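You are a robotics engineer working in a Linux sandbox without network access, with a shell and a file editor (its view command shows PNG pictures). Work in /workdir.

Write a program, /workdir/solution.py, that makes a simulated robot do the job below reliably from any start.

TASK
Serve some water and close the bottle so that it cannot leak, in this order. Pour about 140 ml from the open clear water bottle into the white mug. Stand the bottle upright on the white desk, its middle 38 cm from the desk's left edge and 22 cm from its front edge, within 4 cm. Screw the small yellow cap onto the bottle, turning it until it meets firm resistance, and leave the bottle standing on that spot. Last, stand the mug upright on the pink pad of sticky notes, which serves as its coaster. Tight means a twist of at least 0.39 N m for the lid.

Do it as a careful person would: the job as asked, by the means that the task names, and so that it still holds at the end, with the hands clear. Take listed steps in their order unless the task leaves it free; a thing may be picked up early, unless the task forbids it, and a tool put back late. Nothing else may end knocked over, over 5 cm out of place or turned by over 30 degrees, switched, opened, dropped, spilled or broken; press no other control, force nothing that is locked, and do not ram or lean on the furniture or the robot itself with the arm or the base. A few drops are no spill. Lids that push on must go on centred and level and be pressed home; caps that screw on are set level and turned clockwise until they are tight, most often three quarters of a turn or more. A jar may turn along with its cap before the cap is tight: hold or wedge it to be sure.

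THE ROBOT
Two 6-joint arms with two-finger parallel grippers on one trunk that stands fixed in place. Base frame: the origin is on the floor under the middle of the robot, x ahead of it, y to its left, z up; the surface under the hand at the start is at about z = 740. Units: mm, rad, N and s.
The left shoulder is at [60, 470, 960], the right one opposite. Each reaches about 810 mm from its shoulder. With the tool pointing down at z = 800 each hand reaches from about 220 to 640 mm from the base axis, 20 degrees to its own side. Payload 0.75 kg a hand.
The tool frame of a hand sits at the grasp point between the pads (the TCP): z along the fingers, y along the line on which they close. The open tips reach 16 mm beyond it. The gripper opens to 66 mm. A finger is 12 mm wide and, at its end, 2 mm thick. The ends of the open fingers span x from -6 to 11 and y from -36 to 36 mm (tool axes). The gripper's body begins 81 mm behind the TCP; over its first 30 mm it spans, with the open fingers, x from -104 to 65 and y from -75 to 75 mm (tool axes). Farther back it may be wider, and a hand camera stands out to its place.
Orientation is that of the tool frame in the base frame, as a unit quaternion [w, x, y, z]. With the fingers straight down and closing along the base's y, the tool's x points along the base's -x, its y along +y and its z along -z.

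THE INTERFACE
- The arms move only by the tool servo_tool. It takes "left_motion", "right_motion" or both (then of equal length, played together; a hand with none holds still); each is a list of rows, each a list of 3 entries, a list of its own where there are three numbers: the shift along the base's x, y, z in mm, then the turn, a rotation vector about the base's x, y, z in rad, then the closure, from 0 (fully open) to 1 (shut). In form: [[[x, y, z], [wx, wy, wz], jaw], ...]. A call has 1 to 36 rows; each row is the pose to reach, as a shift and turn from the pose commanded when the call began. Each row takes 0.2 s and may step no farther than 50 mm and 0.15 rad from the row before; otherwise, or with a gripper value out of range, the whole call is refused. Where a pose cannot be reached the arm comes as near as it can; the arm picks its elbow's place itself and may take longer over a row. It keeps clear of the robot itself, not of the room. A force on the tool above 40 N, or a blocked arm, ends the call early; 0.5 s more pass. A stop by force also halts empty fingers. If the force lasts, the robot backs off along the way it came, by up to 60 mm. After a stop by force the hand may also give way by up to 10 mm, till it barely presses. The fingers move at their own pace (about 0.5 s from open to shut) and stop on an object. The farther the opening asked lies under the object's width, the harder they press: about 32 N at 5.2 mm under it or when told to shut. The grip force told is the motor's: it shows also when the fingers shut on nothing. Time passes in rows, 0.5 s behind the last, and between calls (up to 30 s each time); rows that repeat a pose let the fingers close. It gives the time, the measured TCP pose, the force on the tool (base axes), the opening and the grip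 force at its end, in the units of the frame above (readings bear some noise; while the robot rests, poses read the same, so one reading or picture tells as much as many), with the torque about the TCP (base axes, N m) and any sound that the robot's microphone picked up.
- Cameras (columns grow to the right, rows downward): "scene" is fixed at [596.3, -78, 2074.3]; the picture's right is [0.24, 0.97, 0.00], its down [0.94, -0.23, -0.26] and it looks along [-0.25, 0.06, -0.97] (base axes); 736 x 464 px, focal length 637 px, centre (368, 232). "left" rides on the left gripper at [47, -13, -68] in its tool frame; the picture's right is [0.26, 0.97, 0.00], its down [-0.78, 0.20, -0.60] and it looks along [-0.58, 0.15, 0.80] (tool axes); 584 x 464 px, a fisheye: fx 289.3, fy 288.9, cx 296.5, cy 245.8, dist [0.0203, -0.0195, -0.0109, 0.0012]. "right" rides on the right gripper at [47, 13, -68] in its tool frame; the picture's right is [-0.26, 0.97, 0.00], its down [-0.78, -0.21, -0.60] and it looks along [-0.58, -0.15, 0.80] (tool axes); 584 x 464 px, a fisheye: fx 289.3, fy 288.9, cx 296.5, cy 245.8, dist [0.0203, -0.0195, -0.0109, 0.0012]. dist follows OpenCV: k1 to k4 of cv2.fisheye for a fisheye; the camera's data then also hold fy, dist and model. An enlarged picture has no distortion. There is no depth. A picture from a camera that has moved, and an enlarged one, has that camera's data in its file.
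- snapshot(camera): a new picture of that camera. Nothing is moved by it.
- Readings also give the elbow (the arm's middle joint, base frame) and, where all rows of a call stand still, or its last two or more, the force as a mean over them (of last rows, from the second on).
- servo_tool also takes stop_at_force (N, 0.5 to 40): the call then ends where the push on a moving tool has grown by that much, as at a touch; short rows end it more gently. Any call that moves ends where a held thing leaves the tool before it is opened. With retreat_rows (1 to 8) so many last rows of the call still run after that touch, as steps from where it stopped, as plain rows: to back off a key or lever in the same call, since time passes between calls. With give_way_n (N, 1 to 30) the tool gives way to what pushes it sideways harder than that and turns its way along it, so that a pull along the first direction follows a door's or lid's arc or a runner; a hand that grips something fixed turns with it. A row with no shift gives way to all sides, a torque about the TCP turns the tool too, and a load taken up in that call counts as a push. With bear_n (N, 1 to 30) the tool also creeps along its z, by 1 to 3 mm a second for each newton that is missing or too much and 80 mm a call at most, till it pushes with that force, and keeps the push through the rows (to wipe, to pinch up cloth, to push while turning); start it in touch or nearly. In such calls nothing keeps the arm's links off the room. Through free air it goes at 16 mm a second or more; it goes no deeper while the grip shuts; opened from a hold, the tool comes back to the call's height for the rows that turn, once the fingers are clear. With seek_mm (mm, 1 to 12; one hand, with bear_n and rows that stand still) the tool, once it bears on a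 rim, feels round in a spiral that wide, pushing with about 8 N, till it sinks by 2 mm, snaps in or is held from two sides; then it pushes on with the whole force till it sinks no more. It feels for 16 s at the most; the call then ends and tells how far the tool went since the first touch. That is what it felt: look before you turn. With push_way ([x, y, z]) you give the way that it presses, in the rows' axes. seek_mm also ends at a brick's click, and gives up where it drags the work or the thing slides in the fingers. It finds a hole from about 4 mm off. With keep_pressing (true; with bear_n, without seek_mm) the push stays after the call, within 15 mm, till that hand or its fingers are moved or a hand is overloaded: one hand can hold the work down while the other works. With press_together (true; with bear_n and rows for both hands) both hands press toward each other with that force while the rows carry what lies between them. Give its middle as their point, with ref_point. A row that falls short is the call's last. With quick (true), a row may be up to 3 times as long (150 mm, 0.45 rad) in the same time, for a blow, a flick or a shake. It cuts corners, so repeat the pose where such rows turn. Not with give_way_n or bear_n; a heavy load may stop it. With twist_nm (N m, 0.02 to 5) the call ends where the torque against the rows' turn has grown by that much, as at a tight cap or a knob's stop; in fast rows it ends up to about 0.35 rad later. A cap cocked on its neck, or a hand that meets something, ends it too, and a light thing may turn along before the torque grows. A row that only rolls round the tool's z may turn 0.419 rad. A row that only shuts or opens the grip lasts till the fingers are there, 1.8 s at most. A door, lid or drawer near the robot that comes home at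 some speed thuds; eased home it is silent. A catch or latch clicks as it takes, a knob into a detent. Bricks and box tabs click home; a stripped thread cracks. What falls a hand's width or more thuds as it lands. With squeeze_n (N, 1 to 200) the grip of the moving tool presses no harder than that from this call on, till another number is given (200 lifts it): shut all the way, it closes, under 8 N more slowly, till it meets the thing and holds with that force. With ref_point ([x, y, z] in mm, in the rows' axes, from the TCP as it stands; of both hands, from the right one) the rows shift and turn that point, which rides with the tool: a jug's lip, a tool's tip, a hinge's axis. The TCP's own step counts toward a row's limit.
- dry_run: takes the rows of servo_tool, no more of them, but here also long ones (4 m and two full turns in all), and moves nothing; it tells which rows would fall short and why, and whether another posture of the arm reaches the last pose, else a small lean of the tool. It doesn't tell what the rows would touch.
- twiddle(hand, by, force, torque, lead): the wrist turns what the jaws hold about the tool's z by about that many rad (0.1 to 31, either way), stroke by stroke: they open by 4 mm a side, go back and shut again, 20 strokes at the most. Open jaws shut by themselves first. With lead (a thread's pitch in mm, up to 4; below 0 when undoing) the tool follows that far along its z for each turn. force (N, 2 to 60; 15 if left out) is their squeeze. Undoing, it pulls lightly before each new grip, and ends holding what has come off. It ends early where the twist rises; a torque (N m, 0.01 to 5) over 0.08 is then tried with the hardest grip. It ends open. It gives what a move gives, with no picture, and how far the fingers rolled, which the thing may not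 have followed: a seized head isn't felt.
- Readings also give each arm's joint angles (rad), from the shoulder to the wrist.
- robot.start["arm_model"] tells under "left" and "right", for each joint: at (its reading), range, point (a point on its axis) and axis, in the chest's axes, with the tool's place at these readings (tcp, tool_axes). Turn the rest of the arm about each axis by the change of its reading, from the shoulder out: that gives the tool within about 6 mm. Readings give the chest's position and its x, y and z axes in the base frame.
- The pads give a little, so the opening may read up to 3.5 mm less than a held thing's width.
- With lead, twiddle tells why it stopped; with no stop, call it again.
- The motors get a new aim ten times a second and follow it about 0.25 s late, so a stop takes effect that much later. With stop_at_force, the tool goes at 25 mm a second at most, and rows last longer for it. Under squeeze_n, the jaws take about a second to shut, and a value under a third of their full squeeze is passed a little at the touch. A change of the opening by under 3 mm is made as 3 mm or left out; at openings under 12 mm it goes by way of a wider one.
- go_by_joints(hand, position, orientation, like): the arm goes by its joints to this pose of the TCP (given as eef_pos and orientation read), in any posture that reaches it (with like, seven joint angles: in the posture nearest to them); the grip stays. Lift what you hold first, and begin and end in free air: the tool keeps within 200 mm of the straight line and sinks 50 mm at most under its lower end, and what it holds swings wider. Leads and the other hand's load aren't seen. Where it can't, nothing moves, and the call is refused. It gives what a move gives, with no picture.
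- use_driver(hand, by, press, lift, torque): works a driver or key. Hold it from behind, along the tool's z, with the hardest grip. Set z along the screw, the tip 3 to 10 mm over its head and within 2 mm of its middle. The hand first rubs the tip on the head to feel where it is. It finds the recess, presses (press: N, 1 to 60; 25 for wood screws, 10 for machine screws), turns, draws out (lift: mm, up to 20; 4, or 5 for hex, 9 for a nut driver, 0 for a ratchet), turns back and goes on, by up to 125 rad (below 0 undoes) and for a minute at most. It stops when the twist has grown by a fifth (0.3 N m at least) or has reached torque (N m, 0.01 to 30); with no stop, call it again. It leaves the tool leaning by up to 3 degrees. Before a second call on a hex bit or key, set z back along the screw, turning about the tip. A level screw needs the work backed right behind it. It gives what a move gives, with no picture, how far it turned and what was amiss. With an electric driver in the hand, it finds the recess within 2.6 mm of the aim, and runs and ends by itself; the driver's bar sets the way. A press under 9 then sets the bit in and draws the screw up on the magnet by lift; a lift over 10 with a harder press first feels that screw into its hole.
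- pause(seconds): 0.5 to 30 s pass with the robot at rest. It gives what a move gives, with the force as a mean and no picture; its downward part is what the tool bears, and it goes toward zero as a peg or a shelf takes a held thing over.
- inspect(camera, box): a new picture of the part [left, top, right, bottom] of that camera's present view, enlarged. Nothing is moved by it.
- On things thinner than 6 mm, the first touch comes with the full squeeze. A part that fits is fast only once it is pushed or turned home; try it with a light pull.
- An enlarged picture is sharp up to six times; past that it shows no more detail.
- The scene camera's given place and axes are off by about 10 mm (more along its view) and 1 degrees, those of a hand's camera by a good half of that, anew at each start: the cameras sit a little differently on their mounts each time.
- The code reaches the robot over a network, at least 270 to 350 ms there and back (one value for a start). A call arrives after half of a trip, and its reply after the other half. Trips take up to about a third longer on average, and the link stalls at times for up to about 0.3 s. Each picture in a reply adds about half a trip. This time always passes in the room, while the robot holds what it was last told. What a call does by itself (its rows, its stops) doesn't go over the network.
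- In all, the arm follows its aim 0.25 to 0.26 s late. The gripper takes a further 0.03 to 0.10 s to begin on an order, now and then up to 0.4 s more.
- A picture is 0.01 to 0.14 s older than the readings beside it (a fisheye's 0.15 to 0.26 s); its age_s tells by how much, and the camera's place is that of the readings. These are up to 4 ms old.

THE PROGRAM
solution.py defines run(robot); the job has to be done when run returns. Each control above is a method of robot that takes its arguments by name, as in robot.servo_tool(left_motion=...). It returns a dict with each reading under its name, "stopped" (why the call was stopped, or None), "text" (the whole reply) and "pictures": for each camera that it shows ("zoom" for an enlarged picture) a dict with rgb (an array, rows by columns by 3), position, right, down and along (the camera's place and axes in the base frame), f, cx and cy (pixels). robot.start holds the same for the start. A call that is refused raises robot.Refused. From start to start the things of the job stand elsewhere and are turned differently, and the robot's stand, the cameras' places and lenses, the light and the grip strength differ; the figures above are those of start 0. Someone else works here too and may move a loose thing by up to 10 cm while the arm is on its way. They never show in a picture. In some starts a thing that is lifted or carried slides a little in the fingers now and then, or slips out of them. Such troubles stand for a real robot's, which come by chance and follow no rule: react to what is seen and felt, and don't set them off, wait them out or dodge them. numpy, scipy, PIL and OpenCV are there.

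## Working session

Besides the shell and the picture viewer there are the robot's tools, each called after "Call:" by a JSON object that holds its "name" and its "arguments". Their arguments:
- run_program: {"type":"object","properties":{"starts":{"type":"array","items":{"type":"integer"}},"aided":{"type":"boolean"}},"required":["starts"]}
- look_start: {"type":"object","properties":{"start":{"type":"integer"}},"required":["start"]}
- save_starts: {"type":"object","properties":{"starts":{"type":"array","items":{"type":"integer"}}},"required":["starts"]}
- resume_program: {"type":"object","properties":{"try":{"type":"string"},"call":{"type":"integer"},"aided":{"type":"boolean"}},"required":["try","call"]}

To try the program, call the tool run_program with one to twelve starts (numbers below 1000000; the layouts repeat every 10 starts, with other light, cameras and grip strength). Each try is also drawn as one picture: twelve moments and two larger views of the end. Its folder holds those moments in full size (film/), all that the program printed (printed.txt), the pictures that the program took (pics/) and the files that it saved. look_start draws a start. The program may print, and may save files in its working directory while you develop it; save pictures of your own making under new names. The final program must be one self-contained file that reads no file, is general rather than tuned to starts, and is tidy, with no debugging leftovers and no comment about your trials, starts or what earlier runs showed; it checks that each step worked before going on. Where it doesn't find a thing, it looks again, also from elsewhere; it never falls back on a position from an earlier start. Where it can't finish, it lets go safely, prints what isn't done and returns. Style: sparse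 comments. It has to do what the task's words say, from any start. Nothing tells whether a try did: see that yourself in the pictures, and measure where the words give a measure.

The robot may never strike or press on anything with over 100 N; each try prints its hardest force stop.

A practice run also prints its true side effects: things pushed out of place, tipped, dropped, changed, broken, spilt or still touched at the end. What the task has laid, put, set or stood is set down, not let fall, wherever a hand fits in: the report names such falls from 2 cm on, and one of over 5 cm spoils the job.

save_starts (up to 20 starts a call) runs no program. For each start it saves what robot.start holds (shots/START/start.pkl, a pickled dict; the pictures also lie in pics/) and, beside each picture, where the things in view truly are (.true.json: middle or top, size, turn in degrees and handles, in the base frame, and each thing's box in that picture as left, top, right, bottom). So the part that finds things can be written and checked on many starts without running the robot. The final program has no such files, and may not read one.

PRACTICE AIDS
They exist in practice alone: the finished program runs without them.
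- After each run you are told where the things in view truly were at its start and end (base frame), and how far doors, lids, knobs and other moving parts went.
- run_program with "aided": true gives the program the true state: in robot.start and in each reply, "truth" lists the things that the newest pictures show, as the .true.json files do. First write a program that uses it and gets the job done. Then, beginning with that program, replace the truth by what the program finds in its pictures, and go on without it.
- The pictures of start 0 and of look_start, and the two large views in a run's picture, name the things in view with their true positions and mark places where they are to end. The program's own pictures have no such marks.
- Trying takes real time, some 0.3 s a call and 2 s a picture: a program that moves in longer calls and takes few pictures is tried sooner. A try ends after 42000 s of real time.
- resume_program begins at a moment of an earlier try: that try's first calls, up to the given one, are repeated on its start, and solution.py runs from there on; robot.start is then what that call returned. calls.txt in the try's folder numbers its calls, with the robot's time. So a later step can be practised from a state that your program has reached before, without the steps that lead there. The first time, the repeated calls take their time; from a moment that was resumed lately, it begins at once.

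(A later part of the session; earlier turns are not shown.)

```bash
cd /workdir && cat src/a_geo.py src/c_cal.py src/d_see.py
```

```text
import itertools
import math

import cv2
import numpy as np
from scipy import ndimage
from scipy.spatial import KDTree
from scipy.spatial.transform import Rotation

DEG = math.pi / 180
X, Y, UP = np.eye(3)


class Failed(Exception):
    pass


# ---------------------------------------------------------------- geometry (all of it takes stacks)

def norm(v):
    return np.linalg.norm(v, axis=-1)


def unit(v):
    return np.asarray(v, float) / (norm(v)[..., None] + 1e-12)


def times(k, v):
    return np.asarray(k, float)[..., None] * v


def apply(R, v):
    return np.einsum("...ij,...j->...i", R, v)


def inverse(R):
    return np.swapaxes(R, -1, -2)


def rot(axis, angle=1.0):
    w = times(angle, axis)
    return Rotation.from_rotvec(w.reshape(-1, 3)).as_matrix().reshape(w.shape + (3,))


def log(R):
    return Rotation.from_matrix(R).as_rotvec()


def heading(angle):
    return times(np.cos(angle), X) + times(np.sin(angle), Y)


def bearing(v):
    return np.arctan2(v[..., 1], v[..., 0])


def wrap(angle):
    return (angle + math.pi) % (2 * math.pi) - math.pi


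def flat(v):
    return np.asarray(v, float) * [1, 1, 0]


def circle(n):
    return heading(np.arange(n) * 2 * math.pi / n)


def grid(*axes):
    return np.stack(np.meshgrid(*axes, indexing="ij"), -1).astype(float)


def choices(*axes):
    return grid(*axes).reshape(-1, len(axes)).T


def tool_axes(azimuth, pitch, roll=0.0):
    """Tool pointing along the azimuth and down by the pitch; at roll 0 its camera is underneath."""
    return rot(UP, azimuth) @ rot(Y, np.add(pitch, math.pi / 2)) @ rot(UP, roll)


def between(poses, step, turn):
    """Poses on the straight lines from one given pose to the next."""
    ps, Rs = [poses[0][0][None]], [poses[0][1][None]]
    for (p0, R0), (p1, R1) in zip(poses, poses[1:]):
        w = log(R1 @ R0.T)
        part = np.linspace(0, 1, 1 + max(1, math.ceil(norm(p1 - p0) / step), math.ceil(norm(w) / turn)))[1:]
        ps.append(p0 + times(part, p1 - p0))
        Rs.append(rot(w, part) @ R0)
    return np.concatenate(ps), np.concatenate(Rs)


class Chain:
    """An arm's kinematics, with the elbow up and the wrist bent one way."""
    UPPER, FOREARM, HAND = np.array([59.5, 0, 300]), 300.0, 199.8
    REACH = norm(UPPER) + FOREARM

    def __init__(self, start, side):
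        model, used = start["arm_model"][side], [0, 1, 3, 4, 5, 6]
        self.low, self.high = np.array(model["range"])[used].T
        self.shoulder = np.add(model["point"][1], np.round(start["chest position"]))
        self.spin = UP * np.sign(model["axis"][0][2])

    def frames(self, q):
        R1 = rot(self.spin, q[..., 0])
        R3 = R1 @ rot(Y, q[..., 1] + q[..., 2])
        R4 = R3 @ rot(self.spin, q[..., 3])
        R = R4 @ rot(Y, q[..., 4]) @ rot(self.spin, q[..., 5])
        elbow = self.shoulder + R1 @ rot(Y, q[..., 1]) @ self.UPPER
        wrist = elbow + R3[..., 2] * self.FOREARM
        axes = np.stack([R1 @ self.spin, R1 @ Y, R1 @ Y, R3 @ self.spin, R4 @ Y, R @ self.spin], -2)
        points = np.stack(np.broadcast_arrays(self.shoulder, self.shoulder, elbow, wrist, wrist, wrist), -2)
        return wrist + R[..., 2] * self.HAND, R, axes, points

    def fk(self, q):
        return self.frames(q)[:2]

    def ik(self, p, R):
        """The posture for a pose, and its ease: how far it is from the limits, on a scale like mm."""
        w = p - R[..., 2] * self.HAND - self.shoulder
        out, up, far, upper = norm(w[..., :2]), w[..., 2], norm(w), norm(self.UPPER)
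        lean = np.arctan2(out, up) - np.arccos(np.clip((upper ** 2 + far ** 2 - self.FOREARM ** 2) / (2 * upper * far), -1, 1))
        pitch = np.arctan2(out - upper * np.sin(lean), up - upper * np.cos(lean))
        q2, s = lean - math.atan2(self.UPPER[0], self.UPPER[2]), self.spin[2]
        W = inverse(rot(UP, bearing(w)) @ rot(Y, pitch)) @ R
        q = np.stack(np.broadcast_arrays(
            s * bearing(w), q2, pitch - q2, s * np.arctan2(W[..., 1, 2], W[..., 0, 2]),
            np.arccos(np.clip(W[..., 2, 2], -1, 1)), s * np.arctan2(W[..., 2, 1], -W[..., 2, 0])), -1)
        limits = np.minimum(q - self.low, self.high - q).min(-1)
        return q, np.minimum(self.REACH - 6 - far, 2 * np.minimum(limits / DEG - 3, q[..., 4] / DEG - 11))


class View:
    """A picture with the place and axes (right, down, along) of its camera."""

    def __init__(self, picture):
        self.rgb = picture["rgb"]
        self.p = np.array(picture["position"], float)
        self.R = Rotation.from_matrix(np.column_stack([picture[k] for k in ("right", "down", "along")])).as_matrix()
        self.f = np.array([picture["f"], picture.get("fy", picture["f"])])
        self.dist = np.r_[picture["dist"][::-1], 1] if picture.get("model") == "fisheye" else None
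        self.c = np.array([picture["cx"], picture["cy"]]) - (0.5 if self.dist is None else 0)
        self.hidden = np.zeros(self.rgb.shape[:2], bool)

    def pixels(self, points):
        d = (np.asarray(points, float) - self.p) @ self.R
        if self.dist is None:
            return self.c + self.f * d[..., :2] / np.maximum(d[..., 2:], 1e-3)
        r = norm(d[..., :2])[..., None] + 1e-9
        angle = np.minimum(np.arctan2(r, d[..., 2:]), 1.35)
        return self.c + self.f * angle * np.polyval(self.dist, angle ** 2) * d[..., :2] / r

    def own_rays(self, pixels):
        m = (np.asarray(pixels, float) - self.c) / self.f
        r = angle = norm(m)[..., None] + 1e-12
        for _ in range(8):
            angle = r / np.polyval(self.dist, angle ** 2)
        return np.concatenate([np.sin(angle) * m / r, np.cos(angle)], -1)

    def sample(self, image, points):
        """The image at a table of points; NaN where they can't be seen."""
        uv = self.pixels(points).astype(np.float32)
        image = np.where(self.hidden, np.nan, image).astype(np.float32)
        return cv2.remap(image, uv[..., 0], uv[..., 1], cv2.INTER_LINEAR, borderValue=math.nan)


# ---------------------------------------------------------------- calibration

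# Places (mm) and azimuth, pitch and roll (degrees) from which the hands survey the desk, and where they wait.
SURVEY = {
    "right": [(300, -200, 1130, 10, 50, -10), (290, 20, 1110, 40, 50, -30), (390, -10, 1080, 30, 70, -40),
              (470, -220, 1070, 70, 90, 0), (440, -170, 1120, 80, 50, 10), (290, -120, 1060, 80, 50, 10),
              (330, -160, 1080, 90, 50, 100), (480, -50, 1080, 10, 50, 100), (290, -30, 1080, -30, 90, 0)],
    "left": [(430, 70, 1110, -20, 70, -80), (310, 80, 1070, -10, 50, 10), (280, 230, 1100, -40, 50, -40),
             (290, 80, 1130, -100, 50, -70), (330, 30, 1050, -70, 90, 0), (440, 0, 1100, -10, 50, 100),
             (430, 210, 1070, -80, 50, 60), (300, 150, 1070, -60, 50, 50), (470, 230, 1100, -70, 50, -30)],
}
PARK = {"right": (330, -430, 1130, 10, 90, 0), "left": (290, 340, 1130, -30, 90, 0)}
ERROR_SPREAD = np.r_[np.array([1, 0.7, 0.8, 2.5, 2.5, 2.5, 0.6, 0.6, 0.6]) * DEG, 6, 6, 6]


def station(spec):
    return np.array(spec[:3], float), tool_axes(*np.array(spec[3:]) * DEG)


def features(view):
    grey = cv2.cvtColor(view.rgb, cv2.COLOR_RGB2GRAY)
    keys, codes = cv2.SIFT_create(1500, contrastThreshold=0.02).detectAndCompute(grey, np.uint8(~view.hidden))
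    return view.own_rays(np.array([k.pt for k in keys]) - 0.25), np.sqrt(codes / codes.sum(1, keepdims=True))


def matches(a, b):
    likeness = a[1] @ b[1].T
    best, top = likeness.argmax(1), np.partition(likeness, -2, axis=1)[:, -2:]
    sure = (1 - top[:, 1] < 0.56 * (1 - top[:, 0])) & (likeness.argmax(0)[best] == np.arange(len(best)))
    pairs = np.hstack([a[0][sure], b[0][best[sure]]])
    return pairs[norm(pairs[:, :3] - pairs[:, 3:]) > 0.015]


def finger_mask(views):
    """The part of a camera's picture that its own fingers and rim hide: it is dark wherever the camera looks."""
    greys = np.array([cv2.blur(v.rgb.max(2), (5, 5)) / np.percentile(v.rgb, 85) for v in views])
    dark = ndimage.binary_opening(np.sort(greys, axis=0)[-2] < 0.3, iterations=2)
    parts = ndimage.label(dark)[0]
    border = np.r_[parts[-3], parts[:, 2], parts[:, -3]]
    return ndimage.binary_dilation(np.isin(parts, border[border > 0]), iterations=5)


def calibrate(arms, views):
    """Fits joint offsets and camera mounts so that the rays to features shared by two views meet."""
    found = [features(v) for v in views]
    pairs = [(i, j, matches(found[i], found[j])) for i, j in itertools.combinations(range(len(views)), 2)
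             if norm(views[i].p - views[j].p) > 30]
    data = np.vstack([np.c_[np.tile([i, j], (len(m), 1)), m] for i, j, m in pairs if len(m) >= 10] + [np.zeros((0, 8))])
    if len(data) < 200:
        raise Failed("the cameras see too little to be calibrated")
    first, second = data[:, :2].T.astype(int)

    def misses(x):
        errors = dict(zip(arms, x.reshape(2, 12) * ERROR_SPREAD))
        p, R = map(np.array, zip(*[v.arm.camera_pose(v, errors[v.arm]) for v in views]))
        a, b = apply(R[first], data[:, 2:5]), apply(R[second], data[:, 5:])
        base = unit(p[first] - p[second])
        ta, tb = np.cross(base, a), np.cross(base, b)
        return (ta * b).sum(1) / np.hypot(norm(ta), norm(tb))

    x = np.zeros(24)
    for scale in np.r_[np.geomspace(0.06, 0.002, 14), [0.002] * 5]:
        miss = misses(x)
        J = np.column_stack([(misses(x + d) - miss) / 1e-3 for d in np.eye(24) * 1e-3])
        weight = 1 / (2 * scale * (1 + (miss / scale) ** 2)) ** 2
        x -= np.linalg.solve(J.T @ (J * weight[:, None]) + np.eye(24), J.T @ (weight * miss) + x)
    for arm, error in zip(arms, x.reshape(2, 12) * ERROR_SPREAD):
        arm.error = error
        arm.chain.low, arm.chain.high = arm.chain.low + error[:6], arm.chain.high + error[:6]
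    for view in views:
        view.p, view.R = view.arm.camera_pose(view, view.arm.error)
    return np.mean(np.abs(misses(x)) < 0.004), len(data)


# ---------------------------------------------------------------- seeing

def channels(view):
    return cv2.split(cv2.GaussianBlur(view.rgb.astype(np.float32), (0, 0), 0.8))


def yellowness(view):
    r, g, b = channels(view)
    return np.clip((np.minimum(r, g) - b - 0.5 * np.maximum(0.7 * r - g, 0)) / (np.maximum(r, g) + 15), 0.15, 0.55) * 6


def pinkness(view):
    r, g, b = channels(view)
    return (np.minimum((r + b) / 2, np.minimum(r, b) + 10) - g) / (r + 80)


def lightness(view):
    return np.log(sum(channels(view)) + 20) * 6


def plan_cells(centre, span, cell):
    """A level table of points round a centre."""
    return grid(*[np.arange(-s, s + 1, cell) for s in np.broadcast_to(span, 2)], [0])[:, :, 0] + centre


def median_over(views, image, cells):
    stack = np.ma.masked_invalid([view.sample(image(view), cells) for view in views])
    return np.ma.median(stack, axis=0).filled(np.nan)


class Round:
    """A round thing, known by the outline along which an image is higher inside than outside."""

    def __init__(self, image, radius, thickness, height, clear):
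        self.image, self.radius, self.thickness, self.height, self.clear = image, radius, thickness, height, clear

    def outline(self, sight, axis):
        """Points on the outline of a short cylinder seen along the sight, and the way out from each."""
        out = circle(48) @ Rotation.align_vectors([axis], [UP])[0].as_matrix().T
        points = out * self.radius - times(np.sign((sight @ axis) * (out @ sight)), axis * self.thickness / 2)
        way = unit(np.cross(np.cross(axis, out), sight))
        return points, times(np.sign((points * way).sum(1)), way)

    def locate(self, views, guess, span, W=np.eye(3)):
        """The best place within the span of the guess, along the thing's axes, and how clear the outline is there."""
        images, best, span = [self.image(v) for v in views], np.array(guess, float), np.array(span, float)
        step = max(1.0, (np.prod(2 * span + 1) * len(views) / 12000) ** (1 / np.count_nonzero(span)))
        while True:
            places = best + choices(*[np.arange(-(s // step), s // step + 1) * step for s in span]).T @ W.T
            score, seen = np.zeros(len(places)), np.zeros(len(places))
            for view, image in zip(views, images):
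                points, way = self.outline(best - view.p, W[:, 2])
                gap = max(0.8, 0.7 * step, 1.3 * norm(best - view.p) / view.f[0])
                inner, outer = (view.sample(image, places[:, None] + points + way * gap * k) for k in (-1, 1))
                rise = np.tanh(inner - outer)
                score += np.nan_to_num(np.maximum(rise, -0.3 * rise)).mean(1)
                seen += np.isfinite(rise).mean(1)
            score /= np.maximum(seen, max(1, 0.4 * len(views)))
            best = places[score.argmax()]
            if step < 0.25:
                return best, score.max()
            span, step = np.minimum(span, 2.1 * step), step / 2.5

    def search(self, views, centre, span, depth):
        """Tries the likeliest few places of a wide, level field."""
        cell, border = 1.5, 30
        cells = plan_cells(centre, np.add(span, border * cell), cell)
        points, way = self.outline(-UP, UP)
        reach = min(3, self.thickness / 2)
        steps = np.round(np.stack([points - way * reach, points + way * (reach + 1)], 1)[::2, :, :2] / cell).astype(int)
        rows, columns = np.subtract(cells.shape[:2], 2 * border)
        votes = np.zeros((rows, columns))
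        for view in views:
            image, score = view.sample(self.image(view), cells), 0
            for pair in steps + border:
                inner, outer = (image[i:i + rows, j:j + columns] for i, j in pair)
                score = score + np.fmin(np.fmax(inner - outer, -0.2), 0.7)
            votes += ndimage.maximum_filter(np.maximum(score, 0), 3 + 2 * (len(views) > 1))
        peaks = np.argwhere((votes == ndimage.maximum_filter(votes, 21)) & (votes > 0))
        peaks = peaks[np.argsort(-votes[tuple(peaks.T)])[:4]] + border
        return max([self.locate(views, cells[i, j], (6, 6, depth)) for i, j in peaks] + [(centre, 0)], key=lambda f: f[1])


class Rim(Round):
    def outline(self, sight, axis):
        out = circle(60)
        way = unit(np.cross(np.cross(UP, out), unit(sight) * 250 + out * self.radius))
        return np.vstack([out * self.radius + way * k * self.thickness / 2 for k in (1, -1)]), np.vstack([way, -way])


# Each with the height of its middle when it stands on the desk, and the score from which it counts as seen.
RING = Round(yellowness, 15.5, 4.6, 198.4, 0.25)  # the yellow ring under the bottle's thread
CAP = Round(yellowness, 15.2, 10.5, 6.5, 0.45)
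RIM = Rim(lightness, 37.8, 3.1, 93.5, 0.4)


def find_pad(views, centre, span):
    """The middle of a square of the pad's size that is pinker than what lies round it, or None."""
    cells = plan_cells(centre, span, 2)
    pink = median_over(views, pinkness, cells)
    pink = np.where(np.isnan(pink), np.percentile(pink[np.isfinite(pink)].tolist() + [0], 30), pink)
    inside, around = ndimage.minimum_filter(ndimage.uniform_filter(pink, 5), 17), ndimage.uniform_filter(pink, 71)
    rise = ndimage.uniform_filter(inside - around, 5)
    peaks = np.argwhere((rise == ndimage.maximum_filter(rise, 31)) & (rise > 0.008))
    for peak in map(tuple, peaks[np.argsort(-rise[tuple(peaks.T)])[:5]]):
        parts = ndimage.label(ndimage.binary_opening(pink > around[peak] + 0.45 * rise[peak], iterations=2))[0]
        blob = np.argwhere(parts == parts[peak])
        (i, j), sides, _ = cv2.minAreaRect(blob.astype(np.float32))
        if parts[peak] and 31 < min(sides) and max(sides) < 47 and len(blob) > 0.8 * np.prod(sides):
            return cells[round(i), round(j)]


def desk_corner(views, level):
    """The desk's front left corner, and the ways along its left and its front edge."""
    cells = plan_cells([400, 50, level], (330, 450), 2)
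    light = np.nan_to_num(median_over(views, lightness, cells))
    lines = []
    for image, axis, sign in ((light, 0, 1), (light.T, 1, -1)):
        rise = np.clip(sign * (np.roll(image, -2, 0) - np.roll(image, 2, 0)), 0, 3)
        rise[:3] = rise[-3:] = 0
        n = np.arange(image.shape[1])
        sums = np.array([ndimage.map_coordinates(rise, np.broadcast_arrays(
            np.arange(len(image))[:, None] + slope * (n - n.mean()), n), order=1).sum(1) for slope in SLOPES])
        k, i = np.unravel_index(ndimage.gaussian_filter(sums, 1).argmax(), sums.shape)
        if sums[k, i] < 200:
            raise Failed("the desk's edges weren't found")
        lines.append((np.take(cells, i, axis).mean(0), unit(np.eye(3)[1 - axis] + np.eye(3)[axis] * SLOPES[k])))
    (on_front, along_front), (on_left, along_left) = lines
    t = np.linalg.solve(np.column_stack([along_front, -along_left])[:2], (on_left - on_front)[:2])[0]
    return on_front + t * along_front, along_left, -along_front


SLOPES = np.linspace(-0.2, 0.2, 81)


def clutter(views, corner, along_left, along_front, things):
    """The heights to keep above. Dark things fill what hardly any view shows to be bright, from the desk upward."""
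    cells = Room.CELLS + UP * corner[2]
    bright = 0
    for view in views:
        grey = cv2.erode(view.rgb.min(2), np.ones((3, 3), np.uint8))
        bright += view.sample(grey, cells.reshape(len(cells), -1, 3)) > 0.5 * np.percentile(view.rgb.min(2), 85)
    solid = (bright < 2).reshape(cells.shape[:3]) & (Room.CELLS[..., 2] < Room.TALLEST)
    heights = np.logical_and.accumulate(solid, axis=2).sum(2) * Room.CELL
    back, right = (cells[:, :, 0] - corner) @ along_left, (cells[:, :, 0] - corner) @ along_front
    nearest = np.min([norm(flat(cells[:, :, 0] - place)) for place in things], axis=0)
    heights = 0.85 * ndimage.median_filter(ndimage.grey_closing(heights * (nearest > 45), 5), 9)
    heights = np.maximum(heights, 95 * (back > 460)) * (nearest > 60)
    return np.select([right < -70, cells[:, :, 0, 0] < 185, right < 0, back < 30], [300, 110, 70, 0], heights)


def handle_scores(views, rim):
    """For each of 72 directions, how clearly the top of a handle stands out there as a bright bar."""
    out = circle(72)[:, None]
    spine = rim + np.array([45, 48, 51, 54, 57, 60, 63, 66])[:, None] * out - np.array([7, 6, 6, 6, 7, 8, 10, 12])[:, None] * UP
    across, scores = np.cross(UP, out), []
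    for view in views:
        light = lightness(view)
        middle, *sides = (view.sample(light, spine + across * k) for k in (0, -11, 11))
        rise = np.nan_to_num(np.tanh(2 * (middle - np.array(sides)))).mean(2)
        scores.append(rise.min(0) + 0.3 * rise.max(0))
    return np.mean(scores, 0)


def water_line(view, rim):
    """How far under the rim the mug's far wall turns bluish, and how strongly."""
    depths = np.arange(10, 90, 0.5)[:, None]
    wall = rim + heading(bearing(rim - view.p) + np.linspace(-50, 50, 61) * DEG) * 35.3 - times(depths, UP)
    over_rim = wall + times(depths / (view.p[2] - wall[..., 2]), view.p - wall)
    r, g, b = channels(view)
    tint = view.sample(np.log((g + b) / 2 + 2) - np.log(r + 2), wall)
    tint[norm(over_rim - rim) > 33.5] = np.nan
    step = ndimage.correlate1d(tint, np.r_[-np.ones(4), 0, np.ones(4)] / 4, axis=0, mode="nearest")
    step = np.ma.median(np.ma.masked_invalid(step), axis=1).filled(0) * (np.isfinite(step).sum(1) > 12)
    return depths[step.argmax(), 0], step.max()
```

```bash
cd /workdir && cat src/dev.sh src/devrec.py src/t_dev.py src/fake.py src/offline.py src/vw.py; cat runs/021_start20/printed.txt | cut -c1-200; ls runs/021_start20 runs
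```

```text
/workdir/src/mk.sh "a_geo.py b_arm.py c_cal.py d_see.py e_job.py devrec.py t_dev.py" $1 $2; sh /workdir/src/lib.sh

import pickle, time
np.set_printoptions(precision=2, suppress=True, linewidth=170)
REPLAY = None
class Rec:
    def __init__(self, robot):
        self._r = robot; self.start = robot.start; self.Refused = robot.Refused; _REC[:] = [self]; self.rec = []; self.notes = []; self.old = []
        if REPLAY:
            d = pickle.load(open(f'/workdir/runs/{REPLAY[0]}/rec.pkl', 'rb')); self.start = d['start']; self.old = d['rec'][:REPLAY[1]]
    def __getattr__(self, name):
        f = getattr(self._r, name)
        def g(**kw):
            i = len(self.rec)
            if i < len(self.old):
                assert self.old[i][0] == name, (i, name, self.old[i][0])
                self.rec.append(self.old[i]); return self.old[i][2]
            r = f(**kw); self.rec.append((name, kw, r)); return r
        return g
    def save(self, **extra):
        pickle.dump(dict(start=self.start, rec=self.rec, notes=self.notes, **extra), open('rec.pkl', 'wb'))
def dump(v):
    return dict(rgb=v.rgb, p=v.p, R=v.R, f=v.f, c=v.c, dist=v.dist, side=v.arm.side if hasattr(v, 'arm') else 'scene', q=getattr(v, 'q', None), hidden=v.hidden, mount=getattr(v, 'mount', None))
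import builtins
_REC = []
def print(*a, **k):
    if _REC and len(_REC[0].rec) < len(_REC[0].old): return
    builtins.print(*a, **k)

_run, _look, _views = run, Arm.look, []
def _looking(self, box=None):
    v = _look(self, box); _views.append((len(_REC[0].rec), v)); return v
Arm.look = _looking
def run(robot):
    robot = Rec(robot)
    try:
        _run(robot)
    finally:
        robot.save(views=[(n, dump(v)) for n, v in _views], err={v.arm.side: v.arm.error for _, v in _views})
import numpy as np, copy, pickle
from scipy.spatial.transform import Rotation
class Fake:
    """ideal kinematic robot for checking plans"""
    class Refused(Exception): pass
    def __init__(self, start):
        self.start = start; self.state = {k: copy.copy(v) for k, v in start.items() if k != 'pictures'}
        self.aim = {}
        for s in ('left', 'right'):
            w, x, y, z = start[s + '_orientation']
            self.aim[s] = (np.array(start[s + '_eef_pos'], float), Rotation.from_quat([x, y, z, w]))
        self.rows = 0; self.calls = 0; self.log = []
    def servo_tool(self, **kw):
        self.calls += 1
        for s in ('left', 'right'):
            rows = kw.get(s + '_motion')
            if not rows: continue
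            assert 1 <= len(rows) <= 36
            p0, R0 = self.aim[s]; last = (np.zeros(3), Rotation.identity())
            for d, w, j in rows:
                r = Rotation.from_rotvec(w)
                assert np.linalg.norm(np.array(d) - last[0]) <= 50 and (r * last[1].inv()).magnitude() <= 0.15 and 0 <= j <= 1
                last = np.array(d), r
                self.log.append((s, p0 + d, (r * R0).as_matrix()))
            self.rows += len(rows)
            self.aim[s] = p0 + last[0], last[1] * R0
            x, y, z, w = self.aim[s][1].as_quat()
            self.state[s + '_eef_pos'] = self.aim[s][0].tolist(); self.state[s + '_orientation'] = [w, x, y, z]
            self.state[s + '_grip_width'] = max(66 * (1 - j), getattr(self, 'thing', {}).get(s, 0))
            self.state['time'] += 0.2 * len(rows) + 0.85
        return dict(self.state, stopped=None, text='')
    def pause(self, seconds): return dict(self.state, stopped=None, text='')
import sys; sys.path.insert(0,'/workdir/src')
from vw import *
import lib
from fake import Fake
D=loadrun('019_start10'); ROOMS=pickle.load(open('/workdir/rooms.pkl','rb'))
LENS={s:mk([v for v in D['V']['survey'] if v['side']==s][0]) for s in ('left','right')}
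class F(Fake):
    def go_by_joints(self,**k): return dict(self.state,stopped=None)
class J(Job):
    def __init__(self,s,move=None,verbose=False):
        self.f=F(D['start']); self.f.thing={}
        super().__init__(self.f); T=lay(s); c,a,b,H=ROOMS[s]
        for arm in self.arms: arm.lens=LENS[arm.side]; arm.SAG=arm.SAG*0; arm.BAND=arm.BAND*0; arm.BAND_PER_NM=arm.BAND_PER_NM*0
        for arm in self.arms: self.park(arm)
        self.places.update(bottle=T['ring'],mug=T['rim'],cap=T['cap'],pad=T['pad']); self.room.handle=T['handle']
        if move: 
            self.places[move[0]]=self.places[move[0]]+move[1]
        self.goal=flat(T['cap'])+[120,60,738.5]; self.room.fill(H); self.room.desk=738.5; self.ml=0; self.tw=0
        for arm in self.arms:
            def shut(n,arm=arm):
                self.f.thing[arm.side]={26:56,32:3 if arm.side=='left' else 30,15:30}[n]
                return Arm.shut(arm,n)
            arm.shut=shut
            def opn(width=66,arm=arm):
                self.f.thing[arm.side]=0; Arm.open(arm,width)
            arm.open=opn
    def still_there(self,arm,name): return True
    def see_pad(self): return True
    def gauge(self):
        if self.tipping: self.ml=max(self.ml,(self.tipping[2]-88)*22)
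        return self.ml
    def twist(self):
        a=self.azimuth(self.right)
        if self.right.jaw==1 and self.last is not None: self.tw+=max(0,wrap(self.last-a))/DEG if abs(wrap(self.last-a))<1.1 and wrap(self.last-a)>0 else 0
        self.last=a
        return 0.05+max(0,self.tw-245)*0.025
    last=None
    def set_down(self,arm,place,azimuth):
        g=arm.grasp; arm.follow([g.tool(place,turned(azimuth))]); self.places[g.name]=place
        if g.name=='mug': self.room.handle=None if g.handle is None else g.handle+azimuth
        lib.print('set down',g.name,place,np.degrees(azimuth))
        self.let_go(arm,g)
def trial(s,move=None,verbose=False):
    lib.print=print if verbose else (lambda *a,**k:None)
    j=J(s,move); t=time.time()
    for name in ('pour','stand','close','serve','finish'):
        try: getattr(j,name)()
        except Failed as e:
            if verbose:
                import traceback; traceback.print_exc()
            return f'{name}: {e}'
    return f'ok robot {j.f.state["time"]:.0f}s calls {j.f.calls} cpu {time.time()-t:.1f}'
if __name__=='__main__':
    for s in map(int,sys.argv[1:]): print(s,trial(s,verbose=len(sys.argv)==2))
import sys,pickle,json,time; sys.path[:0]=['/tmp','/workdir','/workdir/src']
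from lib import *
np.set_printoptions(precision=2, suppress=True, linewidth=190)
def mk(d):
    v=View.__new__(View); v.__dict__.update(d)
    if 'hidden' not in d: v.hidden=np.zeros(v.rgb.shape[:2],bool)
    return v
def loadrun(r): return pickle.load(open(f'/workdir/runs/{r}/rec.pkl','rb'))
def sheet(ims,cols,path='/tmp/a.png'):
    h=max(i.shape[0] for i in ims); w=max(i.shape[1] for i in ims); rows=-(-len(ims)//cols)
    W=np.zeros((rows*h,cols*w,3),np.uint8)
    for k,i in enumerate(ims):
        if i.ndim==2: i=np.dstack([i]*3)
        W[k//cols*h:k//cols*h+i.shape[0],k%cols*w:k%cols*w+i.shape[1]]=np.clip(np.nan_to_num(i),0,255)
    cv2.imwrite(path,W[...,::-1])
def rgbat(v,P): return np.dstack([v.sample(v.rgb[...,c],P) for c in range(3)])
LAY={0:((574,-49),(449,32),-179,(283,219),(300,-140)),1:((468,-136),(394,56),-170,(305,196),(300,-140)),2:((581,-142),(377,-33),159,(398,156),(300,-190)),3:((596,-137),(352,38),-109,(448,153),(300,-190)),4:((606,-20),(399,115),-126,(330,268),(300,-90)),5:((582,-73),(377,25),-11,(416,201),(300,-140)),6:((503,-165),(302,-39),166,(337,152),(300,-190)),7:((561,-19),(334,120),-97,(498,224),(300,-140)),8:((611,-23),(349,129),-1,(452,261),(350,-90)),9:((624,-82),(537,151),31,(367,155),(350,-140))}
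def lay(s):
    b,m,h,p,c=LAY[s%10]; return dict(ring=np.r_[b,938.4],rim=np.r_[m,833.45],handle=h*DEG,pad=np.r_[p,750.],cap=np.r_[c,746.5])
def truth(d,n,names=('water bottle','mug','lid','sticky notes')):
    for k in range(n,-1,-1):
        t=d['rec'][k][2].get('truth')
        if t: return {x['name']:(x['centre'],x.get('yaw'),x.get('tilt')) for x in t if x['name'] in names}
def views(d): return [(n,mk(v)) for n,v in d['views']]
def label(im,t,size=300):
    im=cv2.resize(np.ascontiguousarray(im),(size*im.shape[1]//im.shape[0],size),interpolation=cv2.INTER_AREA); cv2.putText(im,str(t),(4,16),0,.55,(255,0,0),2); return im
calibration (np.float64(0.7417589932977705), 7311)
{'bottle': (array([568.23, -51.95, 940.87]), np.float64(0.5195999714636034)), 'mug': (array([442.88,  29.99, 836.42]), np.float64(0.6962368555668209)), 'cap': (array([ 294.11, -141.43,  747.28]), np.f
handle 0.73496735 180
{'bottle': array([568.23, -51.95, 940.87]), 'mug': array([442.88,  29.99, 836.42]), 'cap': array([ 294.11, -141.43,  747.28]), 'pad': array([280.  , 216.  , 750.56])} [414.   -82.07 740.56] 740.558079
== pouring 92.4
look left mug [443.87  30.64 836.42] [0.99 0.65 0.  ] 0.93 False
look right bottle [582.71 -44.59 937.71] [14.48  7.36 -3.16] 0.73 True
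look right bottle [577.45 -47.07 940.71] [ 9.32  4.66 -0.16] 0.91 True
took bottle 53.7 [-0.06  0.38  0.71] 29.439652711171636 -0.25881904510252074
look left mug [443.46  30.   836.42] [-0.41 -0.64  0.  ] 0.94 False
gauge [443.62  29.84 835.94] 0.94 86.0 0.002 154.0
  ring [ -6.6    1.44 -14.08] 0.45 [  -0.     -0.   -117.69]
gauge [443.62  30.   836.26] 0.87 25.5 0.001 160.7
tilt 49.4 0.0 [ 1.19 -1.56  2.84]
  ring [ -1.76  -2.16 -19.84] 0.45 [   3.96   -0.   -110.49]
gauge [443.62  29.84 836.42] 0.85 25.0 0.001 162.5
tilt 53.8 0.0 [ 1.65 -1.64  2.5 ]
  ring [  1.24  -2.4  -27.68] 0.55 [   5.02    0.   -103.29]
gauge [443.46  30.32 836.9 ] 0.84 26.0 0.002 164.3
tilt 57.9 0.0 [ 1.43 -1.06  1.81]
  ring [ -3.    -0.   -18.56] 0.61 [  4.27   0.   -96.09]
gauge [443.3   30.16 836.74] 0.85 24.5 0.002 166.1
tilt 61.7 0.0 [ 0.22 -1.49  0.45]
  ring [ 1.24  1.24 -4.36] 0.54 [  6.07   0.   -88.89]
gauge [443.06  30.56 837.54] 0.81 23.5 0.002 167.9
tilt 65.3 0.0 [ 1.13 -1.35  0.93]
  ring [-1.4   1.84 10.32] 0.56 [  5.33   0.   -86.28]
gauge [443.06  30.32 836.98] 0.82 20.0 0.003 169.8
tilt 68.6 0.0 [ 1.03 -0.99  1.59]
  ring [-0.4  0.6  7.8] 0.51 [  6.17   0.   -92.47]
gauge [443.38  30.24 837.06] 0.86 26.0 0.002 171.5
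tilt 71.8 0.0 [-0.1  -1.94  0.57]
  ring [-0.16  1.28  0.4 ] 0.51 [  6.41   0.   -97.15]
gauge [443.22  30.4  837.22] 0.86 26.0 0.002 173.3
tilt 74.3 0.0 [-0.24 -1.77  0.06]
  ring [ 0.16  1.32 -0.2 ] 0.53 [  6.5    0.   -97.39]
gauge [443.7   30.16 836.74] 0.86 23.0 0.002 175.1
tilt 76.3 0.0 [ 0.18 -1.46  0.15]
  ring [0.24 0.76 0.08] 0.53 [  6.41   0.   -97.27]
gauge [443.06  30.56 837.06] 0.89 30.0 0.002 176.9
tilt 77.9 0.0 [-0.8  -0.22 -0.04]
  ring [-0.16  0.92 -0.44] 0.54 [  6.26   0.   -97.32]
gauge [443.22  30.32 837.3 ] 0.89 16.5 0.002 178.7
tilt 79.4 0.0 [-0.87  0.55  0.81]
  ring [-0.16  1.28 -1.  ] 0.54 [  6.36   0.   -97.05]
gauge [443.06  30.56 837.22] 0.9 27.5 0.002 180.5
tilt 80.7 0.0 [-0.3   0.63  0.43]
  ring [ 0.24  0.56 -0.36] 0.54 [  6.46   0.   -96.45]
gauge [443.3   30.32 837.22] 0.91 20.0 0.002 182.3
tilt 81.9 0.0 [-0.63  0.56  1.06]
  ring [0.16 0.88 0.4 ] 0.52 [  6.31   0.   -96.24]
gauge [443.06  30.56 837.54] 0.9 27.0 0.002 184.2
tilt 82.9 0.0 [-0.55  1.    1.24]
  ring [-0.16  1.72 -1.  ] 0.51 [  6.22   0.   -96.48]
gauge [443.62  30.   836.42] 0.91 16.5 0.002 186.0
tilt 83.9 0.0 [-0.13 -1.2   0.14]
  ring [-0.4   0.04  1.92] 0.51 [  6.31   0.   -95.88]
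gauge [443.46  30.16 836.9 ] 0.93 21.0 0.002 187.7
tilt 84.9 0.0 [-0.79 -1.2  -0.23]
  ring [-0.16  1.48 -1.72] 0.51 [  6.55   0.   -97.03]
gauge [443.22  30.24 836.9 ] 0.93 85.5 0.021 189.6
tilt 85.9 9.75 [-0.93 -2.85 -0.68]
  ring [ 1.   1.4 -0.8] 0.51 [  6.65   0.   -96.  ]
gauge [443.46  30.48 837.46] 0.91 84.0 0.021 191.4
tilt 86.9 15.6 [-1.11 -3.03  0.39]
  ring [-0.6   1.2   0.16] 0.51 [  6.05   0.   -95.52]
gauge [443.3   30.24 837.06] 0.92 81.0 0.027 193.3
tilt 87.9 27.3 [-1.36 -1.27  1.32]
  ring [0.16 0.48 1.2 ] 0.51 [  6.41   0.   -95.61]
gauge [443.22  30.4  837.54] 0.91 76.5 0.06 195.1
tilt 88.9 44.85 [-0.22 -2.06  1.68]
  ring [-0.16  1.32 -0.6 ] 0.51 [  6.31   0.   -96.33]
gauge [443.54  30.   836.58] 0.93 70.0 0.069 196.9
tilt 89.9 70.2 [-0.46 -2.01  0.67]
  ring [ 0.24  1.12 -0.2 ] 0.51 [  6.41   0.   -95.97]
gauge [443.06  30.56 837.78] 0.91 65.0 0.07 198.7
tilt 90.9 89.7 [-0.27 -1.2   1.28]
  ring [-0.24  2.04  0.2 ] 0.51 [  6.26   0.   -95.85]
gauge [443.3   30.32 837.06] 0.94 60.5 0.069 200.6
tilt 91.7 107.25 [-0.71 -0.47  0.93]
  ring [ 0.16  1.88 -0.88] 0.52 [  6.41   0.   -95.97]
gauge [443.22  30.4  837.54] 0.92 55.0 0.062 202.4
tilt 92.1 128.7 [-0.09 -1.35  1.04]
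  ring [ 0.16  1.64 -0.2 ] 0.51 [  6.31   0.   -95.45]
gauge [443.3   30.4  837.54] 0.92 54.5 0.055 204.2
tilt 92.3 130.65 [ 0.27 -0.95  2.55]
  ring [-0.    2.28 -0.84] 0.51 [  6.22   0.   -95.33]
gauge [443.3   30.16 836.9 ] 0.92 50.5 0.079 206.0
tilt 92.4 146.25 [ 0.52 -0.97  2.35]
  ring [-0.16  0.84  2.32] 0.53 [  6.22   0.   -94.82]
gauge [443.46  30.08 836.9 ] 0.88 50.0 0.083 210.8
poured about 148 ml
== standing the bottle 215.6
lowered 41 [ 0.66  0.1  42.97] [ 0.25 -0.5  -0.03] [-5.5, -10.5, 6.3]
lowered 32 [ 1.83 -0.07 34.59] [ 0.35 -0.61 -0.09] [-3.8, -7.3, 6.6]
lowered 23 [ 1.43 -0.8  24.98] [ 0.25 -0.5  -0.12] [-6.2, -9.9, 6.5]
lowered 14 [ 2.09 -1.38 16.57] [ 0.4  -0.52 -0.26] [-6.2, -10.5, 7.1]
lowered 5 [ 2.64 -2.31  6.62] [ 0.16 -0.51 -0.7 ] [-4.8, -10.4, 7.7]
lowered -4 [ 4.74 -0.41  6.01] [ 0.14 -1.68 -0.41] [-3.7, -9.3, 12.4]
look right bottle [435.31 -77.67 936.5 ] [19.4   5.28 -3.96] 0.67 True
== closing the bottle 239.2
look right cap [ 294.02 -139.66  747.28] [-0.08  1.77  0.  ] 0.87 False
look right cap [ 295.02 -140.07  747.28] [ 1.   -0.41  0.  ] 0.88 False
look right cap [ 293.87 -140.88  747.28] [-1.16 -0.81  0.  ] 0.86 False
took cap 31.0 [0.32 2.08 0.18] 74.52969002791222 -1.0
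look left bottle [428.98 -82.53 939.86] [13.3 -0.6 -0.6] 0.67 True
look left bottle [434.57 -82.73 938.9 ] [18.68 -2.19 -1.56] 0.72 True
took bottle 53.5 [-0.48 -1.45  0.37] -12.200728298100447 -0.25881904510252074
look right bottle [417.62 -87.88 940.46] [ 1.77 -6.93  0.  ] 0.36 False
look right bottle [418.45 -82.69 940.46] [0.83 5.18 0.  ] 0.42 False
seated [-0.26 -0.15 -0.2 ]
turn 60 0.09 None [-0.03  1.66  1.13] [-0.08, 0.34, -0.23]
turn 120 0.06 None [0.07 1.66 1.04] [0.08, -0.01, -0.31]
turn 180 0.11 None [1.66 0.96 0.9 ] [-0.12, 0.14, -0.36]
turn 240 0.09 None [ 2.62 -1.12  0.5 ] [-0.11, 0.24, -0.35]
turn 254 -0.4 stopped in row 5 (right hand): the torque grew by the amount asked; the commanded pose is now the measured one [ 1.54 -0.63  0.64] [-0.03, 0.16, -0.07]
turn 258 0.37 None [ 1.04 -0.72  0.98] [-0.15, 0.24, -0.5]
turn 262 0.4 None [ 0.35 -0.51  0.8 ] [-0.13, 0.23, -0.57]
turn 266 0.53 None [-0.15 -0.52  0.84] [-0.13, 0.18, -0.65]
turn 270 0.54 None [-1.14 -0.32  1.57] [-0.09, -0.01, -0.62]
turn 274 0.58 None [-2.32  0.36  1.82] [-0.17, 0.25, -0.66]
turned 274.1080819643396
== standing the mug on the pad 364.5
look left mug [443.88  30.08 836.42] [0.42 0.08 0.  ] 0.64 False
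look left mug [443.69  30.36 836.42] [-0.19  0.28  0.  ] 0.81 False
took mug 7.4 [-0.92  2.11  2.2 ] -80.0 -0.8660254037844382
pad [280.   218.   750.56] [280.   216.   750.56]
lowered 34 [-1.37  1.67 36.61] [0.13 0.11 0.5 ] [-1.3, -1.6, 3.5]
lowered 25 [-0.57  1.27 27.67] [-0.1   0.05  0.49] [-0.4, -1.2, 2.9]
lowered 16 [-1.32  1.73 19.03] [-0.14  0.09  0.31] [-1.1, -3.3, 2.8]
lowered 7 [-2.13  3.73  8.51] [0.52 0.48 0.41] [-1.3, 3.0, 1.8]
lowered -2 [1.56 0.83 5.11] [-0.25 -0.58  0.36] [-1.4, 3.5, 10.7]
look left mug [286.4  223.05 845.56] [4.93 4.27 0.  ] 0.71 False
== clearing the hands 411.5
Done.
runs:
002_start9
003_start0
004_start0
004_start13
004_start25
005_start0
005_start6
006_start0
007_start0
008_start0
009_start0
010_start0
011_start0
012_start0
013_start0
014_start0
015_start0
016_start0
017_start0
018_start0
019_start10
019_start11
019_start12
019_start13
019_start14
019_start15
019_start16
019_start17
019_start18
019_start19
020_start20
021_start20

runs/021_start20:
calls.txt
film
film.png
pics
printed.txt
rec.pkl
solution.py
```

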